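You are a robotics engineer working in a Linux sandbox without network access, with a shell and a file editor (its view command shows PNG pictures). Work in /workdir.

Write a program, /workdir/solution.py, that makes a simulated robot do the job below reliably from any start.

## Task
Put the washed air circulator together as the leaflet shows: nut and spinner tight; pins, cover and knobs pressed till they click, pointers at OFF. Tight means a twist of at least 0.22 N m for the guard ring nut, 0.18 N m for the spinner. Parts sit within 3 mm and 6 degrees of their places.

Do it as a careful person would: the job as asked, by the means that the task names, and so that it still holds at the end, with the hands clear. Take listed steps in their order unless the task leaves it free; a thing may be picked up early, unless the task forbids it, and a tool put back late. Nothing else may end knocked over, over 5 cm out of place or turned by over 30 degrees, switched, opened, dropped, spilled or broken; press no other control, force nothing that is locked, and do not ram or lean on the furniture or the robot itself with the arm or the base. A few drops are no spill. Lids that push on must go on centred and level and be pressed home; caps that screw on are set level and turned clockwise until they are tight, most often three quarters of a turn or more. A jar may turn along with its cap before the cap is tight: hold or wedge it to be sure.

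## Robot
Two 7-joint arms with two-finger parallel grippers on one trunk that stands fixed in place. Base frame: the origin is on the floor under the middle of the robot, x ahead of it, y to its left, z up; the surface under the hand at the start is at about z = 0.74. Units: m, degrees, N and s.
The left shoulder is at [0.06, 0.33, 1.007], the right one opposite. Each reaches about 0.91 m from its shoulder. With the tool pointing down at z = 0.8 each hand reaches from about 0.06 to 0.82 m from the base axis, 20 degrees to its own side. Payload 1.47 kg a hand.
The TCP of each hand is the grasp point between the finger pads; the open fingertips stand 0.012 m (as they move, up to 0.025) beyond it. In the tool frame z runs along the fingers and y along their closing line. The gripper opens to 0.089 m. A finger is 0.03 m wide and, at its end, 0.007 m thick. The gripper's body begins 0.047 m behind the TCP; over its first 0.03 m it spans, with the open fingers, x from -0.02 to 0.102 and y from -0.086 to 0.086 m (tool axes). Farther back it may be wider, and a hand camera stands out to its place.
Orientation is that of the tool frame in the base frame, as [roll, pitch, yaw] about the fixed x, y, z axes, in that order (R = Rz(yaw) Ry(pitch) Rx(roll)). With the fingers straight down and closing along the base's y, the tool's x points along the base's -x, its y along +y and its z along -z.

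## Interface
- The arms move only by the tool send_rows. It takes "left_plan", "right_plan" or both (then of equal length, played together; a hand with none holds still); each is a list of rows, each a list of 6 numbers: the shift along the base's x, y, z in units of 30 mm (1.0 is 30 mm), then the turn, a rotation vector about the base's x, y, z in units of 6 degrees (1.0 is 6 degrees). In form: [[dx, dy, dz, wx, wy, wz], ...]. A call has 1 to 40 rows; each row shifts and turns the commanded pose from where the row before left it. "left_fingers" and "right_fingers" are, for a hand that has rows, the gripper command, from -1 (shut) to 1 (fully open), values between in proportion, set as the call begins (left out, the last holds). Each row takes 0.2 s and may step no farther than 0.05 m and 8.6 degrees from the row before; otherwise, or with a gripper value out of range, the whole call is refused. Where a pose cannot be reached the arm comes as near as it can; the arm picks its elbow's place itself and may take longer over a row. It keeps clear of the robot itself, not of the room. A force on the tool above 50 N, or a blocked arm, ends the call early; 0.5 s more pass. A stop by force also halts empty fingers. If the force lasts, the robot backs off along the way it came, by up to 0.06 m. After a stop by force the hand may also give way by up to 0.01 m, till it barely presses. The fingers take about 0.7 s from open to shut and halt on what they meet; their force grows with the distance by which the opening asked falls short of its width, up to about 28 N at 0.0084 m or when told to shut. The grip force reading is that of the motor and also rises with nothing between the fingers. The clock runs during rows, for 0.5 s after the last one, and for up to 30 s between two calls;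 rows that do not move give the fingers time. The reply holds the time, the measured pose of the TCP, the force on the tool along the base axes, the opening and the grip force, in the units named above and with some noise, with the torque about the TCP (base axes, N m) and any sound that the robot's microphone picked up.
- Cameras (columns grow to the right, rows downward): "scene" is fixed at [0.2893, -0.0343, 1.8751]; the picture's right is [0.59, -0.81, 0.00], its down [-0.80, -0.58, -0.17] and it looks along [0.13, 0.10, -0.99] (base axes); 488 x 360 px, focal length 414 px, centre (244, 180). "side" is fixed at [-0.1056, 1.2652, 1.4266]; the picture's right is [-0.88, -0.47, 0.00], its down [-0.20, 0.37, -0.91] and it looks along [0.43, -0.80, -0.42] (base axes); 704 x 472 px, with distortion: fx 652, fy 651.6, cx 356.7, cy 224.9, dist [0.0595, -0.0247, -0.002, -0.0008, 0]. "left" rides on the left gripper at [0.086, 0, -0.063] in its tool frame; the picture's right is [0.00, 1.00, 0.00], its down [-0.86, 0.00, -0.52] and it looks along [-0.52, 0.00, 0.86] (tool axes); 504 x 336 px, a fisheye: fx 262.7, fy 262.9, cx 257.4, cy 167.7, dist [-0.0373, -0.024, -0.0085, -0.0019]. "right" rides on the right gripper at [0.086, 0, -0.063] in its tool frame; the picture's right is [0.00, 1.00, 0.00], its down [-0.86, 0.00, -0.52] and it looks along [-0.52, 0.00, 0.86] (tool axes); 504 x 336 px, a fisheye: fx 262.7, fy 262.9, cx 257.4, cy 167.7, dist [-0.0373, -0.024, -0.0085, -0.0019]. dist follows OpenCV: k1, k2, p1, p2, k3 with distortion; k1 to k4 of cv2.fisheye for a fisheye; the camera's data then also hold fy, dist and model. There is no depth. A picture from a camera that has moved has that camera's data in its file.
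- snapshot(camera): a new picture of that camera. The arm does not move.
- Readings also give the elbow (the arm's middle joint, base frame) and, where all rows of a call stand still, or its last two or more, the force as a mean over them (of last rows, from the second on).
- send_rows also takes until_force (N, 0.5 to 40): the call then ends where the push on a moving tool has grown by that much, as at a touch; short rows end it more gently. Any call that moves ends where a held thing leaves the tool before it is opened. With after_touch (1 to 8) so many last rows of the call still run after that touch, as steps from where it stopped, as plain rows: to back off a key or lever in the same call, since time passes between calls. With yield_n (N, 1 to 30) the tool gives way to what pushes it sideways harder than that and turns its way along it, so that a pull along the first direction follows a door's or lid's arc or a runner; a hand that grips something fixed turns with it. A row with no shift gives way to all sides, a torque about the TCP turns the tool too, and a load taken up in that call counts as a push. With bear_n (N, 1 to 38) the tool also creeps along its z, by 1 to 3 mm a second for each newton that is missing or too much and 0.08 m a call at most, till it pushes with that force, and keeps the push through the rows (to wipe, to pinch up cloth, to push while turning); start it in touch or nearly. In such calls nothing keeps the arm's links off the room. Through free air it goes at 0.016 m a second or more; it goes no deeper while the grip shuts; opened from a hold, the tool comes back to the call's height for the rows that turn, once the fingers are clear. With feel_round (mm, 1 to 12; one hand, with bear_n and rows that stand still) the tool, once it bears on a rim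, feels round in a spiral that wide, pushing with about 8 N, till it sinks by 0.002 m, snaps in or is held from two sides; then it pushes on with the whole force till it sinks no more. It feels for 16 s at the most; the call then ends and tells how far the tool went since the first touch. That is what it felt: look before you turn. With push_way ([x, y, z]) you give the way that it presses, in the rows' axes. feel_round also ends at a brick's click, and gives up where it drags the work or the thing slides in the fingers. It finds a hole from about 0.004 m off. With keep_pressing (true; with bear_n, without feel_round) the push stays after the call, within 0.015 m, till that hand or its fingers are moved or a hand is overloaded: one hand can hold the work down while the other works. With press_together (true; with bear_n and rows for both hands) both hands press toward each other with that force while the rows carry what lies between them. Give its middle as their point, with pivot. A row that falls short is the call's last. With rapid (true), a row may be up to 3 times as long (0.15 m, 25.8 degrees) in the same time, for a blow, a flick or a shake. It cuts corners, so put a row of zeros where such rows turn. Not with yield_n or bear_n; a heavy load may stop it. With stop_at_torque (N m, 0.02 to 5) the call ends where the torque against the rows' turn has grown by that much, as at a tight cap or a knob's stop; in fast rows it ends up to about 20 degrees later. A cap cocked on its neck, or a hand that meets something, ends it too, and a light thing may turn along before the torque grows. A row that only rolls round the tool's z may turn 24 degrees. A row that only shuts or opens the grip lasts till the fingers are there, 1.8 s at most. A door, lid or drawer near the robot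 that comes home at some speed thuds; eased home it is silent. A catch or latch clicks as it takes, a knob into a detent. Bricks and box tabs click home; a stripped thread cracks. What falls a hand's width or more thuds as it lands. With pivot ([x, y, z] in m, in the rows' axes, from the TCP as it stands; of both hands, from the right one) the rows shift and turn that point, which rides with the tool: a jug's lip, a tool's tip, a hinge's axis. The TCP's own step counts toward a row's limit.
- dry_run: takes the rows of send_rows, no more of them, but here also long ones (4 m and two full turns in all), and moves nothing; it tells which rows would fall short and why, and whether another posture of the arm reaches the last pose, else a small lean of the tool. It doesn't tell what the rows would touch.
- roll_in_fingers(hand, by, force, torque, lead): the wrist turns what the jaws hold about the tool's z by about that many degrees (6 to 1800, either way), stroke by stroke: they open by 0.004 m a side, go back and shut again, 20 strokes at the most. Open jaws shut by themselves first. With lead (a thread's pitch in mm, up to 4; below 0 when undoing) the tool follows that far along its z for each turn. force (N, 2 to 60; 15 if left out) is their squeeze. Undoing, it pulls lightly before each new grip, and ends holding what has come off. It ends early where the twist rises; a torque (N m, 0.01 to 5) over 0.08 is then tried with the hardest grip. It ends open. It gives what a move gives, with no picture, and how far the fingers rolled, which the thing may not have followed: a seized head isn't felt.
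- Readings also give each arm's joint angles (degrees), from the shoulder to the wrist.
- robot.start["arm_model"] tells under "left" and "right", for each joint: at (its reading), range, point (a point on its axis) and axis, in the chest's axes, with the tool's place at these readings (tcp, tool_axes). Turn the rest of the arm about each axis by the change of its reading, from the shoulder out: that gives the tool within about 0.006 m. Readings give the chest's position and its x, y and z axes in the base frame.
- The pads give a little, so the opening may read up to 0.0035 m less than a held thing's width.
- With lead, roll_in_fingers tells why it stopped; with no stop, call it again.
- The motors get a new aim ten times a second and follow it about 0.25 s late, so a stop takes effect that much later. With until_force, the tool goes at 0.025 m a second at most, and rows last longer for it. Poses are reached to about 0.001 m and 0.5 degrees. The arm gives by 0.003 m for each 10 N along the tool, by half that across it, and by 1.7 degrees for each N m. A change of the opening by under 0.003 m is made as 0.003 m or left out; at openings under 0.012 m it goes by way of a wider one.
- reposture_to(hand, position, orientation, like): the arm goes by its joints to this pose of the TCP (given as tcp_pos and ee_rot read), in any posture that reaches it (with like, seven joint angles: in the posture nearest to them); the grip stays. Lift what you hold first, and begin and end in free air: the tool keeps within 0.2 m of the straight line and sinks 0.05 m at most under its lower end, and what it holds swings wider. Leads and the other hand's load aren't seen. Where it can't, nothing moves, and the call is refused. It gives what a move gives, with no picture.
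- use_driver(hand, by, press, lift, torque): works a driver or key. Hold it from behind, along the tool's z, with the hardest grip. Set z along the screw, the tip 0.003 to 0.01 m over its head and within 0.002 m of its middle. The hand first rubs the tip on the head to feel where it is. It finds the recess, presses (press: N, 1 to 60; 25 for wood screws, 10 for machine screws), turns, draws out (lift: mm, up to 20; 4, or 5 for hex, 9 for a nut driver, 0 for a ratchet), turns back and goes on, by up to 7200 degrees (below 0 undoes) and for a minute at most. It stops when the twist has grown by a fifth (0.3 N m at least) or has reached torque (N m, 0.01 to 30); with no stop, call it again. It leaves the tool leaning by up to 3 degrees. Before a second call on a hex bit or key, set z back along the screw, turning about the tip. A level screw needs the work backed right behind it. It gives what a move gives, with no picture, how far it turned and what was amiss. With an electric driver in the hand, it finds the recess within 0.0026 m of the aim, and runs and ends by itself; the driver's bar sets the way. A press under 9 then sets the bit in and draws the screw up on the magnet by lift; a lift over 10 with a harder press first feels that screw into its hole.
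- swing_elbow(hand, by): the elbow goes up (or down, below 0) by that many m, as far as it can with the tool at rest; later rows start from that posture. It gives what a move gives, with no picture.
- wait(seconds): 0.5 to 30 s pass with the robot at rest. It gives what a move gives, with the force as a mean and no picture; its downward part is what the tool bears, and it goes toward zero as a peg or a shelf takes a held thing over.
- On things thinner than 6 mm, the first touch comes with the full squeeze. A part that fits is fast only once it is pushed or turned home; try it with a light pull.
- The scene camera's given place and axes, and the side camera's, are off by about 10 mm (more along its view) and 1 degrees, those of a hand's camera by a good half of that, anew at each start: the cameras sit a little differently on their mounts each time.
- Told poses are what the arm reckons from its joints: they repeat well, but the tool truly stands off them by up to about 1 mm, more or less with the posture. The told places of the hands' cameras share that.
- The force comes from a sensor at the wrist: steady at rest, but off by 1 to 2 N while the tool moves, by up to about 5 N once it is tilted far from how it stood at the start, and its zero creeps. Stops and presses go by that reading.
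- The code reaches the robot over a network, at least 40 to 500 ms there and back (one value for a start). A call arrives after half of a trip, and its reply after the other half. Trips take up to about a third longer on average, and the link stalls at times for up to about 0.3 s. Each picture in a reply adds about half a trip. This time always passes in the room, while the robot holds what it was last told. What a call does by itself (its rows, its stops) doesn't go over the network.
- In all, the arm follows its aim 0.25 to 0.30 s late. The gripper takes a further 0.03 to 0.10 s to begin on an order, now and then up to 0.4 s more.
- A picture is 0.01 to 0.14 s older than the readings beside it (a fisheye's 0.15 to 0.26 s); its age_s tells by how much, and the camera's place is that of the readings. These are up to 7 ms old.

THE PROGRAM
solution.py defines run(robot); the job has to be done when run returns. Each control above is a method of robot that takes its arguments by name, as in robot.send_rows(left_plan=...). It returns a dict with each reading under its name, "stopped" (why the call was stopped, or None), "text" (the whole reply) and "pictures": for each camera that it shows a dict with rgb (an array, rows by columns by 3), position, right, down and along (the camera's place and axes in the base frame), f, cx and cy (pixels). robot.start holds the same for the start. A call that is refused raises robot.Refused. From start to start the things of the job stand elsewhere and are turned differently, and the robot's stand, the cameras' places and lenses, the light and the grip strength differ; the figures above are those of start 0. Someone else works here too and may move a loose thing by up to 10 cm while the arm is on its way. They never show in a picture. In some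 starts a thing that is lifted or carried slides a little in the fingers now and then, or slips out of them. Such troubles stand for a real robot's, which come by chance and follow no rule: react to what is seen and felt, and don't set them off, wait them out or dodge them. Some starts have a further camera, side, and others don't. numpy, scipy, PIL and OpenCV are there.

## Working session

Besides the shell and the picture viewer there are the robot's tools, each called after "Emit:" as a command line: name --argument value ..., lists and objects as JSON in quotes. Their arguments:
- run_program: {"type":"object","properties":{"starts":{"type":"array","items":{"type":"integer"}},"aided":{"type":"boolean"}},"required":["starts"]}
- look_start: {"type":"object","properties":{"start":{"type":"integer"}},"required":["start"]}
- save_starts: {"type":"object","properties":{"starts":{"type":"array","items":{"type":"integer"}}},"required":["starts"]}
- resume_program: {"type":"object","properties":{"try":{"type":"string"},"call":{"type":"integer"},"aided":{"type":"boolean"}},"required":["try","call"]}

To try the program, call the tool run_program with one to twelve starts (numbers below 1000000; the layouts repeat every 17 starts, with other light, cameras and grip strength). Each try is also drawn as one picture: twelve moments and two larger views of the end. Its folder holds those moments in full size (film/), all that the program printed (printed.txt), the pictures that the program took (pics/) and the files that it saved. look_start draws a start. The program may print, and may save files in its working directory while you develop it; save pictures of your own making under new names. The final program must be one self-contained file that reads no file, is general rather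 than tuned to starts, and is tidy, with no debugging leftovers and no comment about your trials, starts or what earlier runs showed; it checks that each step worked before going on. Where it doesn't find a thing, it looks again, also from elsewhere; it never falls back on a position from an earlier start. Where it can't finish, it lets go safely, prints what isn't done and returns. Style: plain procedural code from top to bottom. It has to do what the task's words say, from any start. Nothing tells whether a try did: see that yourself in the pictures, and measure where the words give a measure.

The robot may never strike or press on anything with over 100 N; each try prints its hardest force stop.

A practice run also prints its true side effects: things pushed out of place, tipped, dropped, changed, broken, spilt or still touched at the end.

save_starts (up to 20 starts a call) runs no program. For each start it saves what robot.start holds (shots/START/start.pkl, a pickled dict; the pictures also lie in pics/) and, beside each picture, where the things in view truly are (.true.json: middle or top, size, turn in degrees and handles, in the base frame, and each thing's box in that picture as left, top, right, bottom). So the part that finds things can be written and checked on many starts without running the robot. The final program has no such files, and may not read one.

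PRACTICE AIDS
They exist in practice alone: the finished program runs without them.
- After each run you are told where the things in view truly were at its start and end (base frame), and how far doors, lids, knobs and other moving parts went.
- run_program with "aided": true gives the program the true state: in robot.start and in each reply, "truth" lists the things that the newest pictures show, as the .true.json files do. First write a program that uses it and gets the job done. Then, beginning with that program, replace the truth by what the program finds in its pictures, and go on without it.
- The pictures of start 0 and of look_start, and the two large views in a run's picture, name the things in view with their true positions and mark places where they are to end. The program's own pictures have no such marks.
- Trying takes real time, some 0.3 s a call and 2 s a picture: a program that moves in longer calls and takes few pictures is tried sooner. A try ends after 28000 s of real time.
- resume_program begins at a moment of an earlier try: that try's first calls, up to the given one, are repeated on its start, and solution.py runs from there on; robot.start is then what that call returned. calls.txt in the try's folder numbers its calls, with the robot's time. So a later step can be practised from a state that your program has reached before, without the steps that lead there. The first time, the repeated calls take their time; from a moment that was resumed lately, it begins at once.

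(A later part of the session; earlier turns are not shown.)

```bash
cd /workdir; wc -l src/*.py; cat src/k_job.py
```

```text
  111 src/a_base.py
  113 src/b_arm.py
   63 src/c_room.py
  154 src/d_move.py
   70 src/e_see.py
  130 src/f_fit.py
   57 src/g_find.py
  179 src/h_survey.py
  314 src/i_handle.py
  161 src/j_pins.py
   54 src/j_turn.py
  203 src/k_job.py
 1609 total
# ---------------------------------------------------------------- the steps of the leaflet

def bring(name, seats, depth, slack):
    """Takes a part from where it was last seen to one of its seats, given in the body's frame. Returns the hand and the seat."""
    _, hand, grip, seat = choose(name, upright_grips(kind(name)), where['body'] @ seats)
    if not hand:
        raise Setback(f'there is no way to take the {kind(name)}')
    seat = inverse(where['body']) @ seat
    locate(hand)
    pick(hand, name, grip)
    insert(hand, where['body'] @ seat, depth, slack)
    return hand, where['body'] @ seat


def install(name, seats, depth, slack=0.002):
    hand, seat = bring(name, seats, depth, slack)
    fixed.add(name)
    let_go(hand, seat)


def fit_knob(name):
    seat = upright(*STEMS[int(name[-1]) - 1], 0.028)[None]
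    if name not in fixed:
        find(name)
        install(name, seat, 0.010)
    for _ in range(3):
        if link['clicked']:
            return
        view = look(link['hand'], apply(where[name], 0.017 * UP), 0.16, 0, 40)
        frame, share = read_pointer(where[name], view)
        if max(share, fit('knob', where[name], [view])[1]) < 0.35:
            forget(name)
            raise Setback('the knob is not on its stem')
        if share < 0.5 or abs(heading((inverse(where['body']) @ frame)[:3, 0])) < 3:
            return press(name)
        where[name] = frame
        install(name, seat, 0.010)
    raise Setback('the knob does not point at OFF')


def fit_rear_guard(name):
    if name not in fixed:
        find(name)
        install(name, upright(z=0.100)[None], 0.018)
    frame, share = fit(name, where[name], two_views(link['hand'], 0.12), FLAT)
    if share < 0.4:
        raise Setback('the rear guard is not seen on its place')
    where[name] = frame


def fit_nut(name):
    if name not in turns:
        find(name)
        install(name, all_round(upright(z=0.110)), 0.008)
        turns[name] = 0
    tighten(name, 0.0013, 0.109, 0.22)
    where[name] = on_body(z=0.103)


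def fit_impeller(name):
    if name not in fixed:
        find(name)
        if link['setbacks'] and upside_down(name):
            return fit_turned_over(name, upright(z=0.124), 0.037)
        install(name, all_round(upright(z=0.124)), 0.037)


def fit_spinner(name):
    if name not in turns:
        find(name)
        install(name, all_round(upright(z=0.157)), 0.004, 0.0015)
        turns[name] = 0
    tighten(name, 0.0012, 0.155, 0.18)
    where[name] = on_body(z=0.150)


def fit_front_guard(name):
    seat = inverse(where['body']) @ raised(where['rear guard'], 0.036)
    lugs = [(x, y, 0) for x, y in LUGS]
    if name not in fixed:
        find(name)
        install(name, seat[None], 0.005)
    for allowed in (0.0022, 0.0026, 0.003):
        frame, share = refit(name, where[name], two_views(link['hand'], 0.14), (8, 5, 3, 2))
        if share < 0.4:
            raise Setback('the front guard is not seen on its place')
        where[name] = frame
        if length(apply(frame, lugs) - apply(where['body'] @ seat, lugs)).max() < allowed:
            return
        install(name, seat[None], 0.005)
    raise Setback('the lugs of the guards do not meet')


def work_in(hand, name):
    """Works a pin that is in the front guard's lug on into the rear guard's, moving the loose front guard round about."""
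    seat = raised(load(hand), (where['rear guard'] - load(hand))[2, 3] + 0.037)
    for shift in PROBES:
        probe(hand, shift @ seat, 10)
        if (load(hand) - seat)[2, 3] < 0.002:
            bear_down(hand, raised(tool(hand), -0.01), 20, 0.003)
            fixed.add(name)
            return let_go(hand)
    raise Setback('the pin does not go into the rear guard')


def fit_pin(name):
    if name not in fixed:
        next_pin(name)
        study_pins(name)
        if not stands(where[name]):
            stand_up(name)
            study_pins(name)
        if not stands(where[name]):
            raise Setback('the pin does not stand in its socket')
        seat = inverse(where['body']) @ where['front guard'] @ upright(*LUGS[PINS.index(name)], 0.006)
        work_in(bring(name, all_round(seat), 0.003, 0.0015)[0], name)
    if not link['clicked']:
        press(name)


def fit_cover(name):
    if name not in fixed:
        find(name)
        install(name, all_round(inverse(where['body']) @ raised(where['front guard'], 0.048)), 0.006, 0.004)
    if not link['clicked']:
        press(name)


# ---------------------------------------------------------------- the job

def put_back(hand):
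    """Returns the held part to where it was taken."""
    back = where[held[hand][0]] @ inverse(held[hand][1])
    lift(hand, 0.02)
    travel(hand, raised(back, 0.03))
    settle(hand, raised(back, 0.015))
    bear_down(hand, raised(back, -0.004))
    let_go(hand)


def recover():
    """Frees the hand at work after a setback."""
    hand = link['hand']
    if 'blocked' in str(link['reply'].pop('stopped', None)):
        reposture(hand, *free[hand])
    if wall_gaps(hand, reading(hand, 'joint angles')).min() < -0.01:
        note(link['robot'].swing_elbow(hand=hand, by=0.1))
    aim.update({either: tool(either) for either in HANDS})
    if holds(hand):
        return put_back(hand)
    if hand in held:
        lost = upright(*load(hand)[:2, 3], TABLE)
        name = held.pop(hand)[0]
        forget(name)
        where[name] = lost
    if room(hand, aim[hand]) < 0.02:
        fingers(hand, min(reading(hand, 'opening') + 0.006, WIDE))
        lift(hand, 0.03)


def set_down():
    """Lowers a part that is still held onto whatever lies below it, and lets go."""
    hand = link['hand']
    if holds(hand):
        glide(hand, raised(aim[hand], TABLE - load(hand)[2, 3]), step=0.005, until_force=4)
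        let_go(hand)


def persist(step, *arguments, tries=12):
    """Does a step, and after a setback frees the hand and does it again. Tells whether it worked."""
    for attempt in range(tries):
        link['setbacks'] = attempt
        try:
            if attempt:
                recover()
            step(*arguments)
            return True
        except (Setback, link['robot'].Refused) as trouble:
            print(f'Setback: {trouble}')
    return False


def run(robot):
    link.update(robot=robot, hand='left')
    note(robot.start)
    fixed.add('body')
    for hand in HANDS:
        aim[hand], mount[hand] = tool(hand), np.zeros(6)
    persist(leave_wall, tries=1)
    ready = persist(find_body, tries=1) and all(persist(calibrate, hand) and persist(take_stock, hand) for hand in HANDS)
    steps = {'knob 1': fit_knob, 'knob 2': fit_knob, 'rear guard': fit_rear_guard, 'nut': fit_nut, 'impeller': fit_impeller,
             'spinner': fit_spinner, 'front guard': fit_front_guard, **dict.fromkeys(PINS, fit_pin), 'cover': fit_cover}
    for name in list(steps):
        link['clicked'] = False
        if not (ready and persist(steps[name], name)):
            break
        del steps[name]
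    if steps and ready:
        persist(recover, tries=2)
        persist(set_down, tries=1)
    for hand in HANDS if ready else ():
        persist(park, hand, tries=2)
    print('Not done: ' + ', '.join(steps) if steps else 'The air circulator is put together.')
```

```bash
cd /workdir; cat src/h_survey.py src/i_handle.py
```

```text
# ---------------------------------------------------------------- looking the table over

PARTS = ['rear guard', 'front guard', 'impeller', 'cover', 'spinner', 'knob 1', 'knob 2', 'nut', 'pin 1', 'pin 2', 'pin 3']
HEAD = 0.020 * UP


def on_body(x=0.0, y=0.0, z=0.0):
    return where['body'] @ upright(x, y, z)


def on_bench(x=0.0, y=0.0, z=0.0):
    return link['bench'] @ upright(x, y, z)


def half(frame):
    """The hand on whose half of the table a frame lies."""
    return HANDS[int(apply(inverse(link['bench']), frame[:3, 3])[1] < 0)]


def best_spot(shape, views, around, reach, play):
    """Where on the table a large thing fits best in any of the views, and the share of its edges that agree."""
    fits = [fit(shape, frame, [view], play, (14, 9, 6, 4, 3, 2)) + (score,)
            for view in views for frame, score in spots(view, shape, around, reach, 0.005)[:8]]
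    frame, share, _ = max(fits, key=lambda found: found[1] + found[2], default=(around, 0, 0))
    return upright(*frame[:2, 3], TABLE, heading(frame[:3, 0])), share


def find_body():
    """Finds the body from where the hands stand, or else from a few other places."""
    views = [view_of(hand, link['robot'].start['pictures'][hand]) for hand in HANDS]
    for place in ((0.5, 0.15), (0.6, 0.3), (0.42, 0.25), (0.62, 0.15), None):
        frame, share = best_spot('body', views, upright(0.6, 0.05, TABLE), 0.32, LOOSE)
        if share > 0.65:
            where['body'] = link['bench'] = frame
            return
        if place:
            frame = tool_frame([*place, 1.08, 0, 20])
            reposture('left', frame, posture('left', frame)[1])
            views = [snap('left')]
    raise Setback('the body is not to be seen')


def calibrate(hand):
    """Looks at the body from all round, to learn where it stands and how the hand's camera is mounted."""
    call_on(hand)
    point = on_body(-0.03, 0, 0.06)[:3, 3]
    way = np.sign(reading(hand, 'joint angles')[6]) * SIDE[hand] or 1
    views = [look(hand, point, 0.23, way * turn, lean) for turn, lean in ((125, -5), (65, 25), (0, 45), (0, 10), (-65, 25), (-125, -5))]
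    frame = best_spot('body', views[3:4], where['body'], 0.12, LOOSE)[0]
    frame, share = fit('body', frame, views, FLAT, (20, 14, 9, 6, 4, 3, 2, 2), calibrate=True)
    if share < 0.5:
        mount[hand] = np.zeros(6)
        raise Setback(f'the {hand} camera does not agree with the shape of the body')
    where['body'] = frame
    if length((frame - link['bench'])[:3, 3]) < 0.03:
        link['bench'] = frame


def lying(frame, tilt=0):
    """The frame of a pin whose head lies at the origin of an upright frame, with its stem along -x and raised by the tilt."""
    return frame @ nudge([0.007, 0, 0, 0, np.radians(90 + tilt), 0]) @ upright(-0.007, 0, -0.027)


def stands(frame):
    return frame[2, 2] > 0.8


def hidden(view, shape, frame):
    """Whether a part at this frame would be inside or behind a known thing, the leaflet or the wall."""
    middle = apply(frame, BULK[shape][0][1] * 0.75 * UP)
    way = eye(view)[:3, 3] - middle
    line = middle + np.arange(0, 0.3, 0.006)[:, None] * way / length(way)
    skip = [name for name in where if kind(name) in ('tray', 'socket')]
    return clearance(np.vstack([line, np.r_[middle[:2], floor(middle) + 0.002]]), skip).min() < 0.001


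def refit(name, frame, views, windows=(6, 4, 3, 2)):
    """Fits a thing that rests on a floor."""
    if 'guard' in name:
        return max((fit(name, frame @ upright(yaw=yaw), views, FLAT, windows) for yaw in (0, 4, -4, 8, -8, 12, -12)), key=lambda found: found[1])
    if stands(frame):
        return fit(name, frame, views, SLIDE, windows)
    return fit(name, frame, views, (0.01, 0.01, 0, 0, 0, 0.3), windows, upright(*apply(frame, HEAD)))


def read_pointer(frame, view):
    """A knob's frame from its white pointer, and the share of the pointer's edges that agree."""
    return fit('pointer', turned(view, 'knob', frame), [view], (0.004, 0.004, 0, 0, 0, 0.3), (5, 3, 2, 2))


def grounded(view, frame):
    """The frame, moved along the line of sight onto the first floor that it meets."""
    ray = frame[:3, 3] - eye(view)[:3, 3]
    for height in (*FLOORS.values(), TABLE):
        moved = upright(*(ray * (height - frame[2, 3]) / ray[2])) @ frame
        if floor(moved[:3, 3]) >= height:
            return moved


def sightings(shape, views, around):
    """Where loose things of a shape show in the views, the surest first."""
    found = []
    for view in views:
        spotted = [grounded(view, frame) for frame, score in spots(view, shape, around, 0.265)
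                   if score > 0.45 and apply(inverse(link['bench']), frame[:3, 3])[0] > -0.22]
        for frame in [turned(view, shape, frame) for frame in spotted[:40] if not hidden(view, shape, frame)][:6]:
            found.append(refit(shape, lying(frame) if shape == 'pin' else frame, [view]) + (view,))
        if shape == 'pin':
            found += [refit(shape, raised(frame, 0.003), [view], (2, 2)) + (view,) for name, frame in where.items() if kind(name) == 'socket']
    return sorted((sighting for sighting in found if sighting[1] > 0.45), key=lambda sighting: -sighting[1])


def survey(hand, variant=0):
    """Looks over the hand's half of the table and notes where the loose parts lie."""
    call_on(hand)
    side, turn = SIDE[hand], (0, 35, -35)[variant % 3]
    points = [on_bench(-0.07, side * y, 0.01)[:3, 3] for y in ((0.30,) if hand == 'left' and not variant + link['setbacks'] else (0.17, 0.36))]
    views = [look(hand, point, 0.30, turn, 25) for point in points]
    around, tray = on_bench(-0.02, side * 0.25), f'tray {HANDS.index(hand)}'
    frame, share = best_spot('tray', views, around, 0.12, FLAT)
    if share > 0.4:
        where[tray] = fit('tray', frame, views, FLAT, (3, 2))[0]
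        for number, at in enumerate(SOCKETS if hand == 'right' else []):
            where[f'socket {number}'] = where[tray] @ upright(*at, 0.004)
    for name in set(PARTS) - fixed:
        if name in where and half(where[name]) == hand:
            del where[name]
    for shape in dict.fromkeys(map(kind, PARTS)):
        names = [name for name in PARTS if kind(name) == shape and name not in where]
        for frame, _, view in sightings(shape, views, raised(around, 0.004)) if names else []:
            if names and not hidden(view, shape, frame):
                where[names.pop(0)] = frame


def take_stock(hand):
    """The first survey of a half of the table, from another side after each setback."""
    survey(hand, link['setbacks'])
    if hand == 'right' and 'tray 1' not in where:
        raise Setback('the tray with the sockets is not to be seen')


def find(name):
    """Surveys the table until the part shows, unless it sits on the body."""
    if name in fixed:
        return
    hand = half(where[name]) if name in where else 'right'
    for variant in range(6):
        survey(hand, variant // 2)
        if name in where:
            return
        hand = other(hand)
    raise Setback(f'the {kind(name)} is not to be seen')


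def two_views(hand, height):
    """Pictures of the assembly from two sides."""
    call_on(hand)
    point = on_body(-0.01, 0, height)[:3, 3]
    way = np.sign(reading(hand, 'joint angles')[6]) * -SIDE[hand] or 1
    return [look(hand, point, 0.22, way * turn, 45) for turn in (45, -45)]


def locate(hand):
    """Learns anew where the assembly stands, as this arm and its camera reckon it."""
    name = next(name for name in ('front guard', 'rear guard', 'body') if name in fixed)
    views, old = two_views(hand, 0.06 if name == 'body' else 0.13), where[name]
    places = [old] + [frame for frame, _ in spots(views[0], name, old, 0.11, 0.005)[:2]]
    frame, share, enough = old, 0, 0.55 - 0.07 * sum(kind(part) == 'pin' for part in fixed) - 0.04 * min(link['setbacks'], 2)
    for guess in [place @ upright(yaw=yaw) for place in places for yaw in (0, -6, 6, -12, 12, -18, -24)]:
        if share < 0.55:
            found = fit(name.replace('rear guard', 'rim'), guess, views, (0.02, 0.02, 0.002, 0, 0, 0.2), (12, 8, 5, 3, 2))
            frame, share = found if found[1] > share else (frame, share)
    if share < enough:
        raise Setback(f'the {name} is not where it was')
    change = raised(frame, (old - frame)[2, 3]) @ inverse(old)
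    for part in fixed:
        where[part] = change @ where[part]


# ---------------------------------------------------------------- choosing how to take a part

# A part's width in the jaws, their gap on the way down, and how high over its foot their tips end.
GRIPS = {'knob': (0.0268, 0.040, 0.005), 'nut': (0.049, 0.062, 0.002), 'spinner': (0.029, 0.042, 0.004),
         'impeller': (0.038, 0.050, 0.0165), 'cover': (0.042, 0.055, 0.0085), 'pin': (0.014, 0.022, 0.017),
         'rear guard': (0.0075, 0.022, 0.032), 'front guard': (0.0412, 0.056, 0.044)}
DICE = np.random.default_rng(0)


def tips_at(point, side, lean, width, offset):
    """The tool frame with the lowest edge of the fingertips at the point's height, and their `offset` along x over it."""
    frame = tool_frame([0, 0, 0, side, lean])
    tips = apply(frame, [(x, 0, fingertip(width)) for x in (offset, -0.015, 0.015)])
    return upright(*(point - np.r_[tips[0, :2], tips[1:, 2].min()])) @ frame


def upright_grips(shape):
    """Tool frames, in a standing part's frame, that take it from above."""
    width, _, low = GRIPS[shape]
    if shape == 'rear guard':
        return np.array([tips_at(0.086 * toward(at) + low * UP, at + turn, 0, width, 0)
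                         for at in (135, 120, 150, 105, 225, 240, 210, 255) for turn in (-90, 90)])
    ways = [(low, lean, max(-lean / 2000, -0.012)) for lean in (0, 8, 16, 24, 32, 40)]
    if shape == 'pin':
        ways = [(low - 0.001, lean, min(-0.012, -lean / 3200)) for lean in range(0, 41, 8)]
        ways += [(low - lean / 2200, lean, 0.011) for lean in (0, 8, 16)]
    return np.array([tips_at(height * UP, side, lean, width, offset) for side in range(0, 360, 15) for height, lean, offset in ways])


def crowding(frames, width, gap, skip, step=0.005):
    """How closely the hand comes to things as it shuts in each tool frame; from 1 on it is too close."""
    points = np.vstack([hand_points(gap, step), finger_points(width, step)])
    return np.maximum(0.005 - clearance(apply(frames, points), skip, True).min(-1), 0) / 0.005


def burden(*costs):
    return sum(np.where(cost > 1, 5 * cost, cost ** 2) for cost in costs)


def whim(count=None):
    """Chance costs that grow with the setbacks, so that a grip that failed is not tried over and over."""
    return DICE.uniform(-0.15, 0.15, count) * min(link['setbacks'], 3)


def choose(name, grips, seats, hands=HANDS):
    """The cost, hand, grip and seat that are easiest both where the part lies and where it goes."""
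    best, (width, gap, _) = (40, None, None, None), GRIPS[kind(name)]
    crowded = crowding(where[name] @ grips, width, gap, [name])
    leans = abs(tool_pose(where[name] @ grips)[:, 4])
    for hand in hands:
        costs = burden(strain(hand, where[name] @ grips), crowded) + leans / 60 + whim(len(grips))
        for number in np.argsort(costs, kind='stable'):
            if costs[number] >= best[0]:
                break
            ends = costs[number] + burden(strain(hand, seats @ grips[number]))
            hopeful = np.argsort(ends, kind='stable')[:8]
            if ends[hopeful[0]] < best[0]:
                totals = ends[hopeful] + burden(crowding(seats[hopeful] @ grips[number], width, gap, [name]))
                if totals.min() < best[0]:
                    best = totals.min(), hand, grips[number], seats[hopeful[totals.argmin()]]
    return best


def all_round(seat):
    return np.array([seat @ upright(yaw=yaw) for yaw in range(0, 360, 15)])


# ---------------------------------------------------------------- working by touch

STIFFNESS = 2500


def settle(hand, frame):
    """Brings the tool to a frame in free air and takes the force there as its zero."""
    aim[hand], link['idle'] = tool(hand), reading(hand, 'wrist_force')
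    if glide(hand, frame, step=0.01, turn=4, rest=2, until_force=6) or length(push(hand)) > 4:
        raise Setback(f'the {hand} hand met something')
    link['idle'] = reading(hand, 'wrist_force')


def push(hand):
    return reading(hand, 'wrist_force') - link['idle']


def bear_down(hand, goal, limit=3.5, step=0.002):
    """Steps the tool down to a frame, giving way sideways, until it bears with the limit or something clicks.

    Returns how far above the frame it is.
    """
    for _ in range(60):
        off, force = (tool(hand) - goal)[:3, 3], push(hand)
        if off[2] < 0.0004 or force[2] > limit or link['clicked']:
            break
        touching = length(force) > 1.5
        sideways = force[:2] / STIFFNESS if touching else -0.6 * off[:2]
        down = min(step, (limit + 2.5 - force[2]) / STIFFNESS if touching else off[2])
        if follow(hand, [upright(*sideways, -down) @ aim[hand]] * 2):
            raise Setback(f'the {hand} hand was stopped: {link["reply"]["stopped"]}')
    return (tool(hand) - goal)[2, 3]


def sweep(hand, frame, step=0.02):
    """Moves the tool straight to a frame through free air."""
    if glide(hand, frame, step) and link['reply']['stopped']:
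        raise Setback(f'the {hand} hand was stopped: {link["reply"]["stopped"]}')


def lift(hand, height):
    sweep(hand, raised(aim[hand], height), 0.006)


def load(hand):
    """The frame of the part in the hand."""
    return tool(hand) @ held[hand][1]


def holds(hand):
    return hand in held and reading(hand, 'opening') > 0.35 * GRIPS[kind(held[hand][0])][0]


def regard(hand, resting=False):
    """Looks how the part sits in the fingers: where it rests it can only have been shifted, later it can slide down."""
    name, frame, view = held[hand][0], load(hand), snap(hand)
    about = frame @ upright(yaw=heading((inverse(frame) @ tool(hand))[:3, 1]) - 90)
    about[:3, 3] = apply(tool(hand), 0.02 * UP)
    play = (0.004, 0.002, 0, 0, 0, 0) if resting else (0, 0.0015, 0.01, 0, 0, 0)
    if resting and not stands(frame):
        play = (0, 0.002, 0.004, 0.2, 0, 0)
    if 'guard' in name:
        play = (0.004, 0.002, 0.004, 0.03, 0.03, 0.05)
    guesses = [raised(frame, -slide) @ upright(yaw=yaw) for slide in ([0] if resting else [0, 0.004, 0.008])
               for yaw in ([0, 5, -5, 10, -10] if name == 'front guard' else [0])]
    frame, share = max((fit(kind(name).replace('knob', 'pointer'), guess, [view], play, (7, 4, 3, 2), about) for guess in guesses),
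                       key=lambda found: found[1])
    if not holds(hand):
        raise Setback(f'the {kind(name)} has left the fingers')
    sight = (frame - eye(view))[:3, 3]
    slid = (load(hand) - frame)[2, 3] * length(sight[:2]) / length(sight) > 0.0005
    if share > 0.25 and (resting or slid or 'guard' in name):
        held[hand] = name, inverse(tool(hand)) @ frame


def grasp(hand, name, frame, width, slack=0.003, step=0.004):
    """Lets the open fingers down round a part, to a tool frame, and shuts them."""
    settle(hand, raised(frame, 0.022))
    if bear_down(hand, frame, 3, step) > slack:
        raise Setback(f'the fingers met something beside the {kind(name)}')
    if abs(fingers(hand, 0) - width) > 0.003:
        raise Setback(f'the fingers did not close on the {kind(name)}')
    held[hand] = name, inverse(tool(hand)) @ where[name]


def confirm(name, view):
    """Checks in a close view that a loose part is still where it was seen, and notes its exact place."""
    frame, share = refit(name, where[name], [view], (10, 6, 4, 3, 2))
    if kind(name) == 'knob':
        frame, share = read_pointer(frame if share > 0.45 else where[name], view)
    if share < 0.28 or length((frame - where[name])[:3, 3]) > 0.008:
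        raise Setback(f'the {kind(name)} is not where it was')
    where[name] = frame


def pick(hand, name, grip):
    width, gap, _ = GRIPS[kind(name)]
    call_on(hand)
    fingers(hand, gap)
    travel(hand, raised(where[name] @ grip, 0.045))
    confirm(name, snap(hand))
    grasp(hand, name, where[name] @ grip, width)
    regard(hand, resting=True)
    lift(hand, 0.03)


def caught(hand):
    """Whether the held part, eased off what it rests on, is stopped both ways sideways, as in a hole."""
    middle, places = raised(tool(hand), 0.001), []
    for way in (-1, 1, 0):
        follow(hand, [middle @ upright(y=0.002 * way)] * 3)
        places.append(tool(hand)[:3, 3])
    return length(places[0] - places[1]) < 0.002


# Where to try, one after the other, till a part finds its hole.
PROBES = [upright(*radius * toward(angle)) for radius, count in ((0, 1), (0.0012, 6), (0.0024, 12))
          for angle in np.arange(count) * 360 / count + radius * 25000]


def probe(hand, seat, limit):
    """Eases the held part off what it rests on, moves it over a seat and lets it down. Returns how far it sank."""
    goal, level = raised(seat, -0.002) @ inverse(held[hand][1]), tool(hand)[2, 3]
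    for frame in (aim[hand], goal):
        if glide(hand, raised(frame, level + 0.001 - frame[2, 3]), rest=1):
            raise Setback(f'the {hand} hand was stopped: {link["reply"]["stopped"]}')
    bear_down(hand, goal, limit, 0.0025)
    return level - tool(hand)[2, 3]


def insert(hand, seat, depth, slack=0.002):
    """Lets the held part down onto a seat that it enters by `depth`, trying round about if it catches."""
    name = held[hand][0]
    travel(hand, raised(seat, depth + 0.012) @ inverse(held[hand][1]))
    regard(hand)
    settle(hand, raised(seat, depth + 0.003) @ inverse(held[hand][1]))
    for number, shift in enumerate(PROBES):
        dropped = probe(hand, shift @ seat, 3.5) > 0.7 * depth and number > 0
        if (load(hand) - seat)[2, 3] > slack and (number == 0 or 'guard' in name):
            regard(hand)
        proud = (load(hand) - seat)[2, 3]
        if proud <= slack:
            return
        if proud < 0.009 and 'guard' not in name and (dropped or (number % 6 == 0 and caught(hand))):
            bear_down(hand, raised(tool(hand), -0.003))
            held[hand] = name, inverse(tool(hand)) @ raised(load(hand), (seat - load(hand))[2, 3])
            return
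    raise Setback(f'the {kind(name)} did not go into its place')


def let_go(hand, place=None):
    """Takes the load off the part, notes its place, opens the fingers a little and draws them up."""
    name = held[hand][0]
    follow(hand, [upright(*(tool(hand) - aim[hand])[:3, 3]) @ aim[hand]] * 2)
    where[name] = load(hand) if place is None else place
    del held[hand]
    fingers(hand, reading(hand, 'opening') + 0.008)
    lift(hand, 0.03)


def push_home(hand, spot):
    """Pushes ever harder with the spot of the tool that touches, keeping it in place and then rocking it, until something clicks."""
    place = apply(tool(hand), spot)
    for shift in PROBES[:1] * 12 + PROBES[1:7] * 2:
        back = apply(shift, place) - apply(tool(hand), spot) + push(hand) / STIFFNESS
        down = np.clip((29 - push(hand)[2]) / STIFFNESS, -0.003, 0.003)
        if follow(hand, [upright(*back[:2], -down) @ aim[hand]] * 2) or link['clicked']:
            return
    follow(hand, [aim[hand]] * 15, bear_n=38, push_way=[0, 0, -1])


def press(name):
    """Looks that a part sits on its place and presses straight down on it with the shut fingertips until it clicks."""
    top = BULK[kind(name)][0][1] * UP
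    ways = [(0, 0), (0, 0.011), (0, -0.011)] + [(lean, -0.0145) for lean in (8, 16, 24, 32, 40)]
    options = np.array([tips_at(apply(where[name], top), side, lean, 0, offset) for lean, offset in ways for side in range(0, 360, 15)])
    crowded = burden(crowding(options, 0, 0, [name])) + abs(tool_pose(options)[:, 4]) / 40
    costs = np.array([burden(strain(hand, options)) + crowded for hand in HANDS])
    hand, frame = HANDS[costs.min(1).argmin()], options[costs.min(0).argmin()]
    call_on(hand)
    seen, share = fit(name, where[name], [look(hand, apply(where[name], top), 0.16, 0, 36)])
    if share < 0.3:
        forget(name)
        raise Setback(f'the {kind(name)} is not on its place')
    frame = upright(*(seen - where[name])[:3, 3]) @ frame
    fingers(hand, 0)
    travel(hand, raised(frame, 0.02))
    settle(hand, raised(frame, 0.008))
    start = aim[hand]
    if bear_down(hand, raised(frame, -0.01)) > 0.001 and not link['clicked']:
        push_home(hand, apply(inverse(frame), apply(seen, top)))
    glide(hand, raised(start, 0.015), step=0.008)
    if not link['clicked']:
        raise Setback(f'the {kind(name)} did not click')


def screwed(frame, point, pitch, first, last, step):
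    """Tool frames that follow a thread clockwise about an upright axis through the point, from one angle to another."""
    angles = np.linspace(first, last, int(abs(last - first) / step) + 2)
    return [upright(*point, -angle) @ upright(*-point) @ raised(frame, -pitch * angle / 360) for angle in angles]


def wrench(hand, point, pitch, torque, idle):
    """Turns on in small steps and tells whether the twist has come to lie well over the torque."""
    twists = []
    while len(twists) < 20 and (len(twists) < 3 or max(twists[-2:]) > 0.08):
        follow(hand, screwed(aim[hand], point, pitch, 0, 1.2, 2)[1:] * 2)
        twists.append(reading(hand, 'torque')[2] - idle)
        if twists[-1] > 1.85 * torque or sum(twist > 1.3 * torque for twist in twists) > 3:
            return True
    return False


def tighten(name, pitch, low, torque):
    """Turns a part down its six turns of thread, stroke by stroke and the last one slowly, until it is tight."""
    hand, (width, gap, _) = 'left', GRIPS[name]
    locate(hand)
    point = on_body(z=low)[:3, 3]
    for lean, swing in ((0, 264), (5, 140), (8, 120), (12, 100), (16, 90), (22, 80)):
        start = tips_at(point, bearing(hand, point) + swing / 2, lean, width, -0.0005 * lean)
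        if strain(hand, np.array(screwed(start, point, pitch, 0, swing, 10))).max() < 0.95:
            break
    step = 8 if lean else 12
    fingers(hand, gap)
    travel(hand, raised(start, 0.03))
    settle(hand, raised(start, 0.02))
    if bear_down(hand, start, 4, 0.004) > 0.002:
        raise Setback(f'the fingers met something beside the {name}')
    while turns[name] < 3600:
        idle = reading(hand, 'torque')[2]
        if abs(fingers(hand, 0) - width) > 0.003:
            if not turns[name]:
                forget(name)
            raise Setback(f'the fingers did not close on the {name}')
        quick = np.clip(2040 - turns[name], 0, swing)
        stroke = screwed(start, point, pitch, 0, quick, step)[1:] + screwed(start, point, pitch, quick, swing, 2.5)[1:]
        tight = follow(hand, stroke, stop_at_torque=0.12) and wrench(hand, point, pitch, torque, idle)
        fingers(hand, gap)
        done = (tool_pose(start)[3] - tool_pose(tool(hand))[3] + 20) % 360 - 20
        turns[name] += done
        if tight and turns[name] < 1500:
            raise Setback(f'the {name} binds before it is down')
        if tight:
            return lift(hand, 0.03)
        follow(hand, screwed(start, point, pitch, done, 0, step) + [start])
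    del turns[name]
    raise Setback(f'the {name} does not get tight')
```

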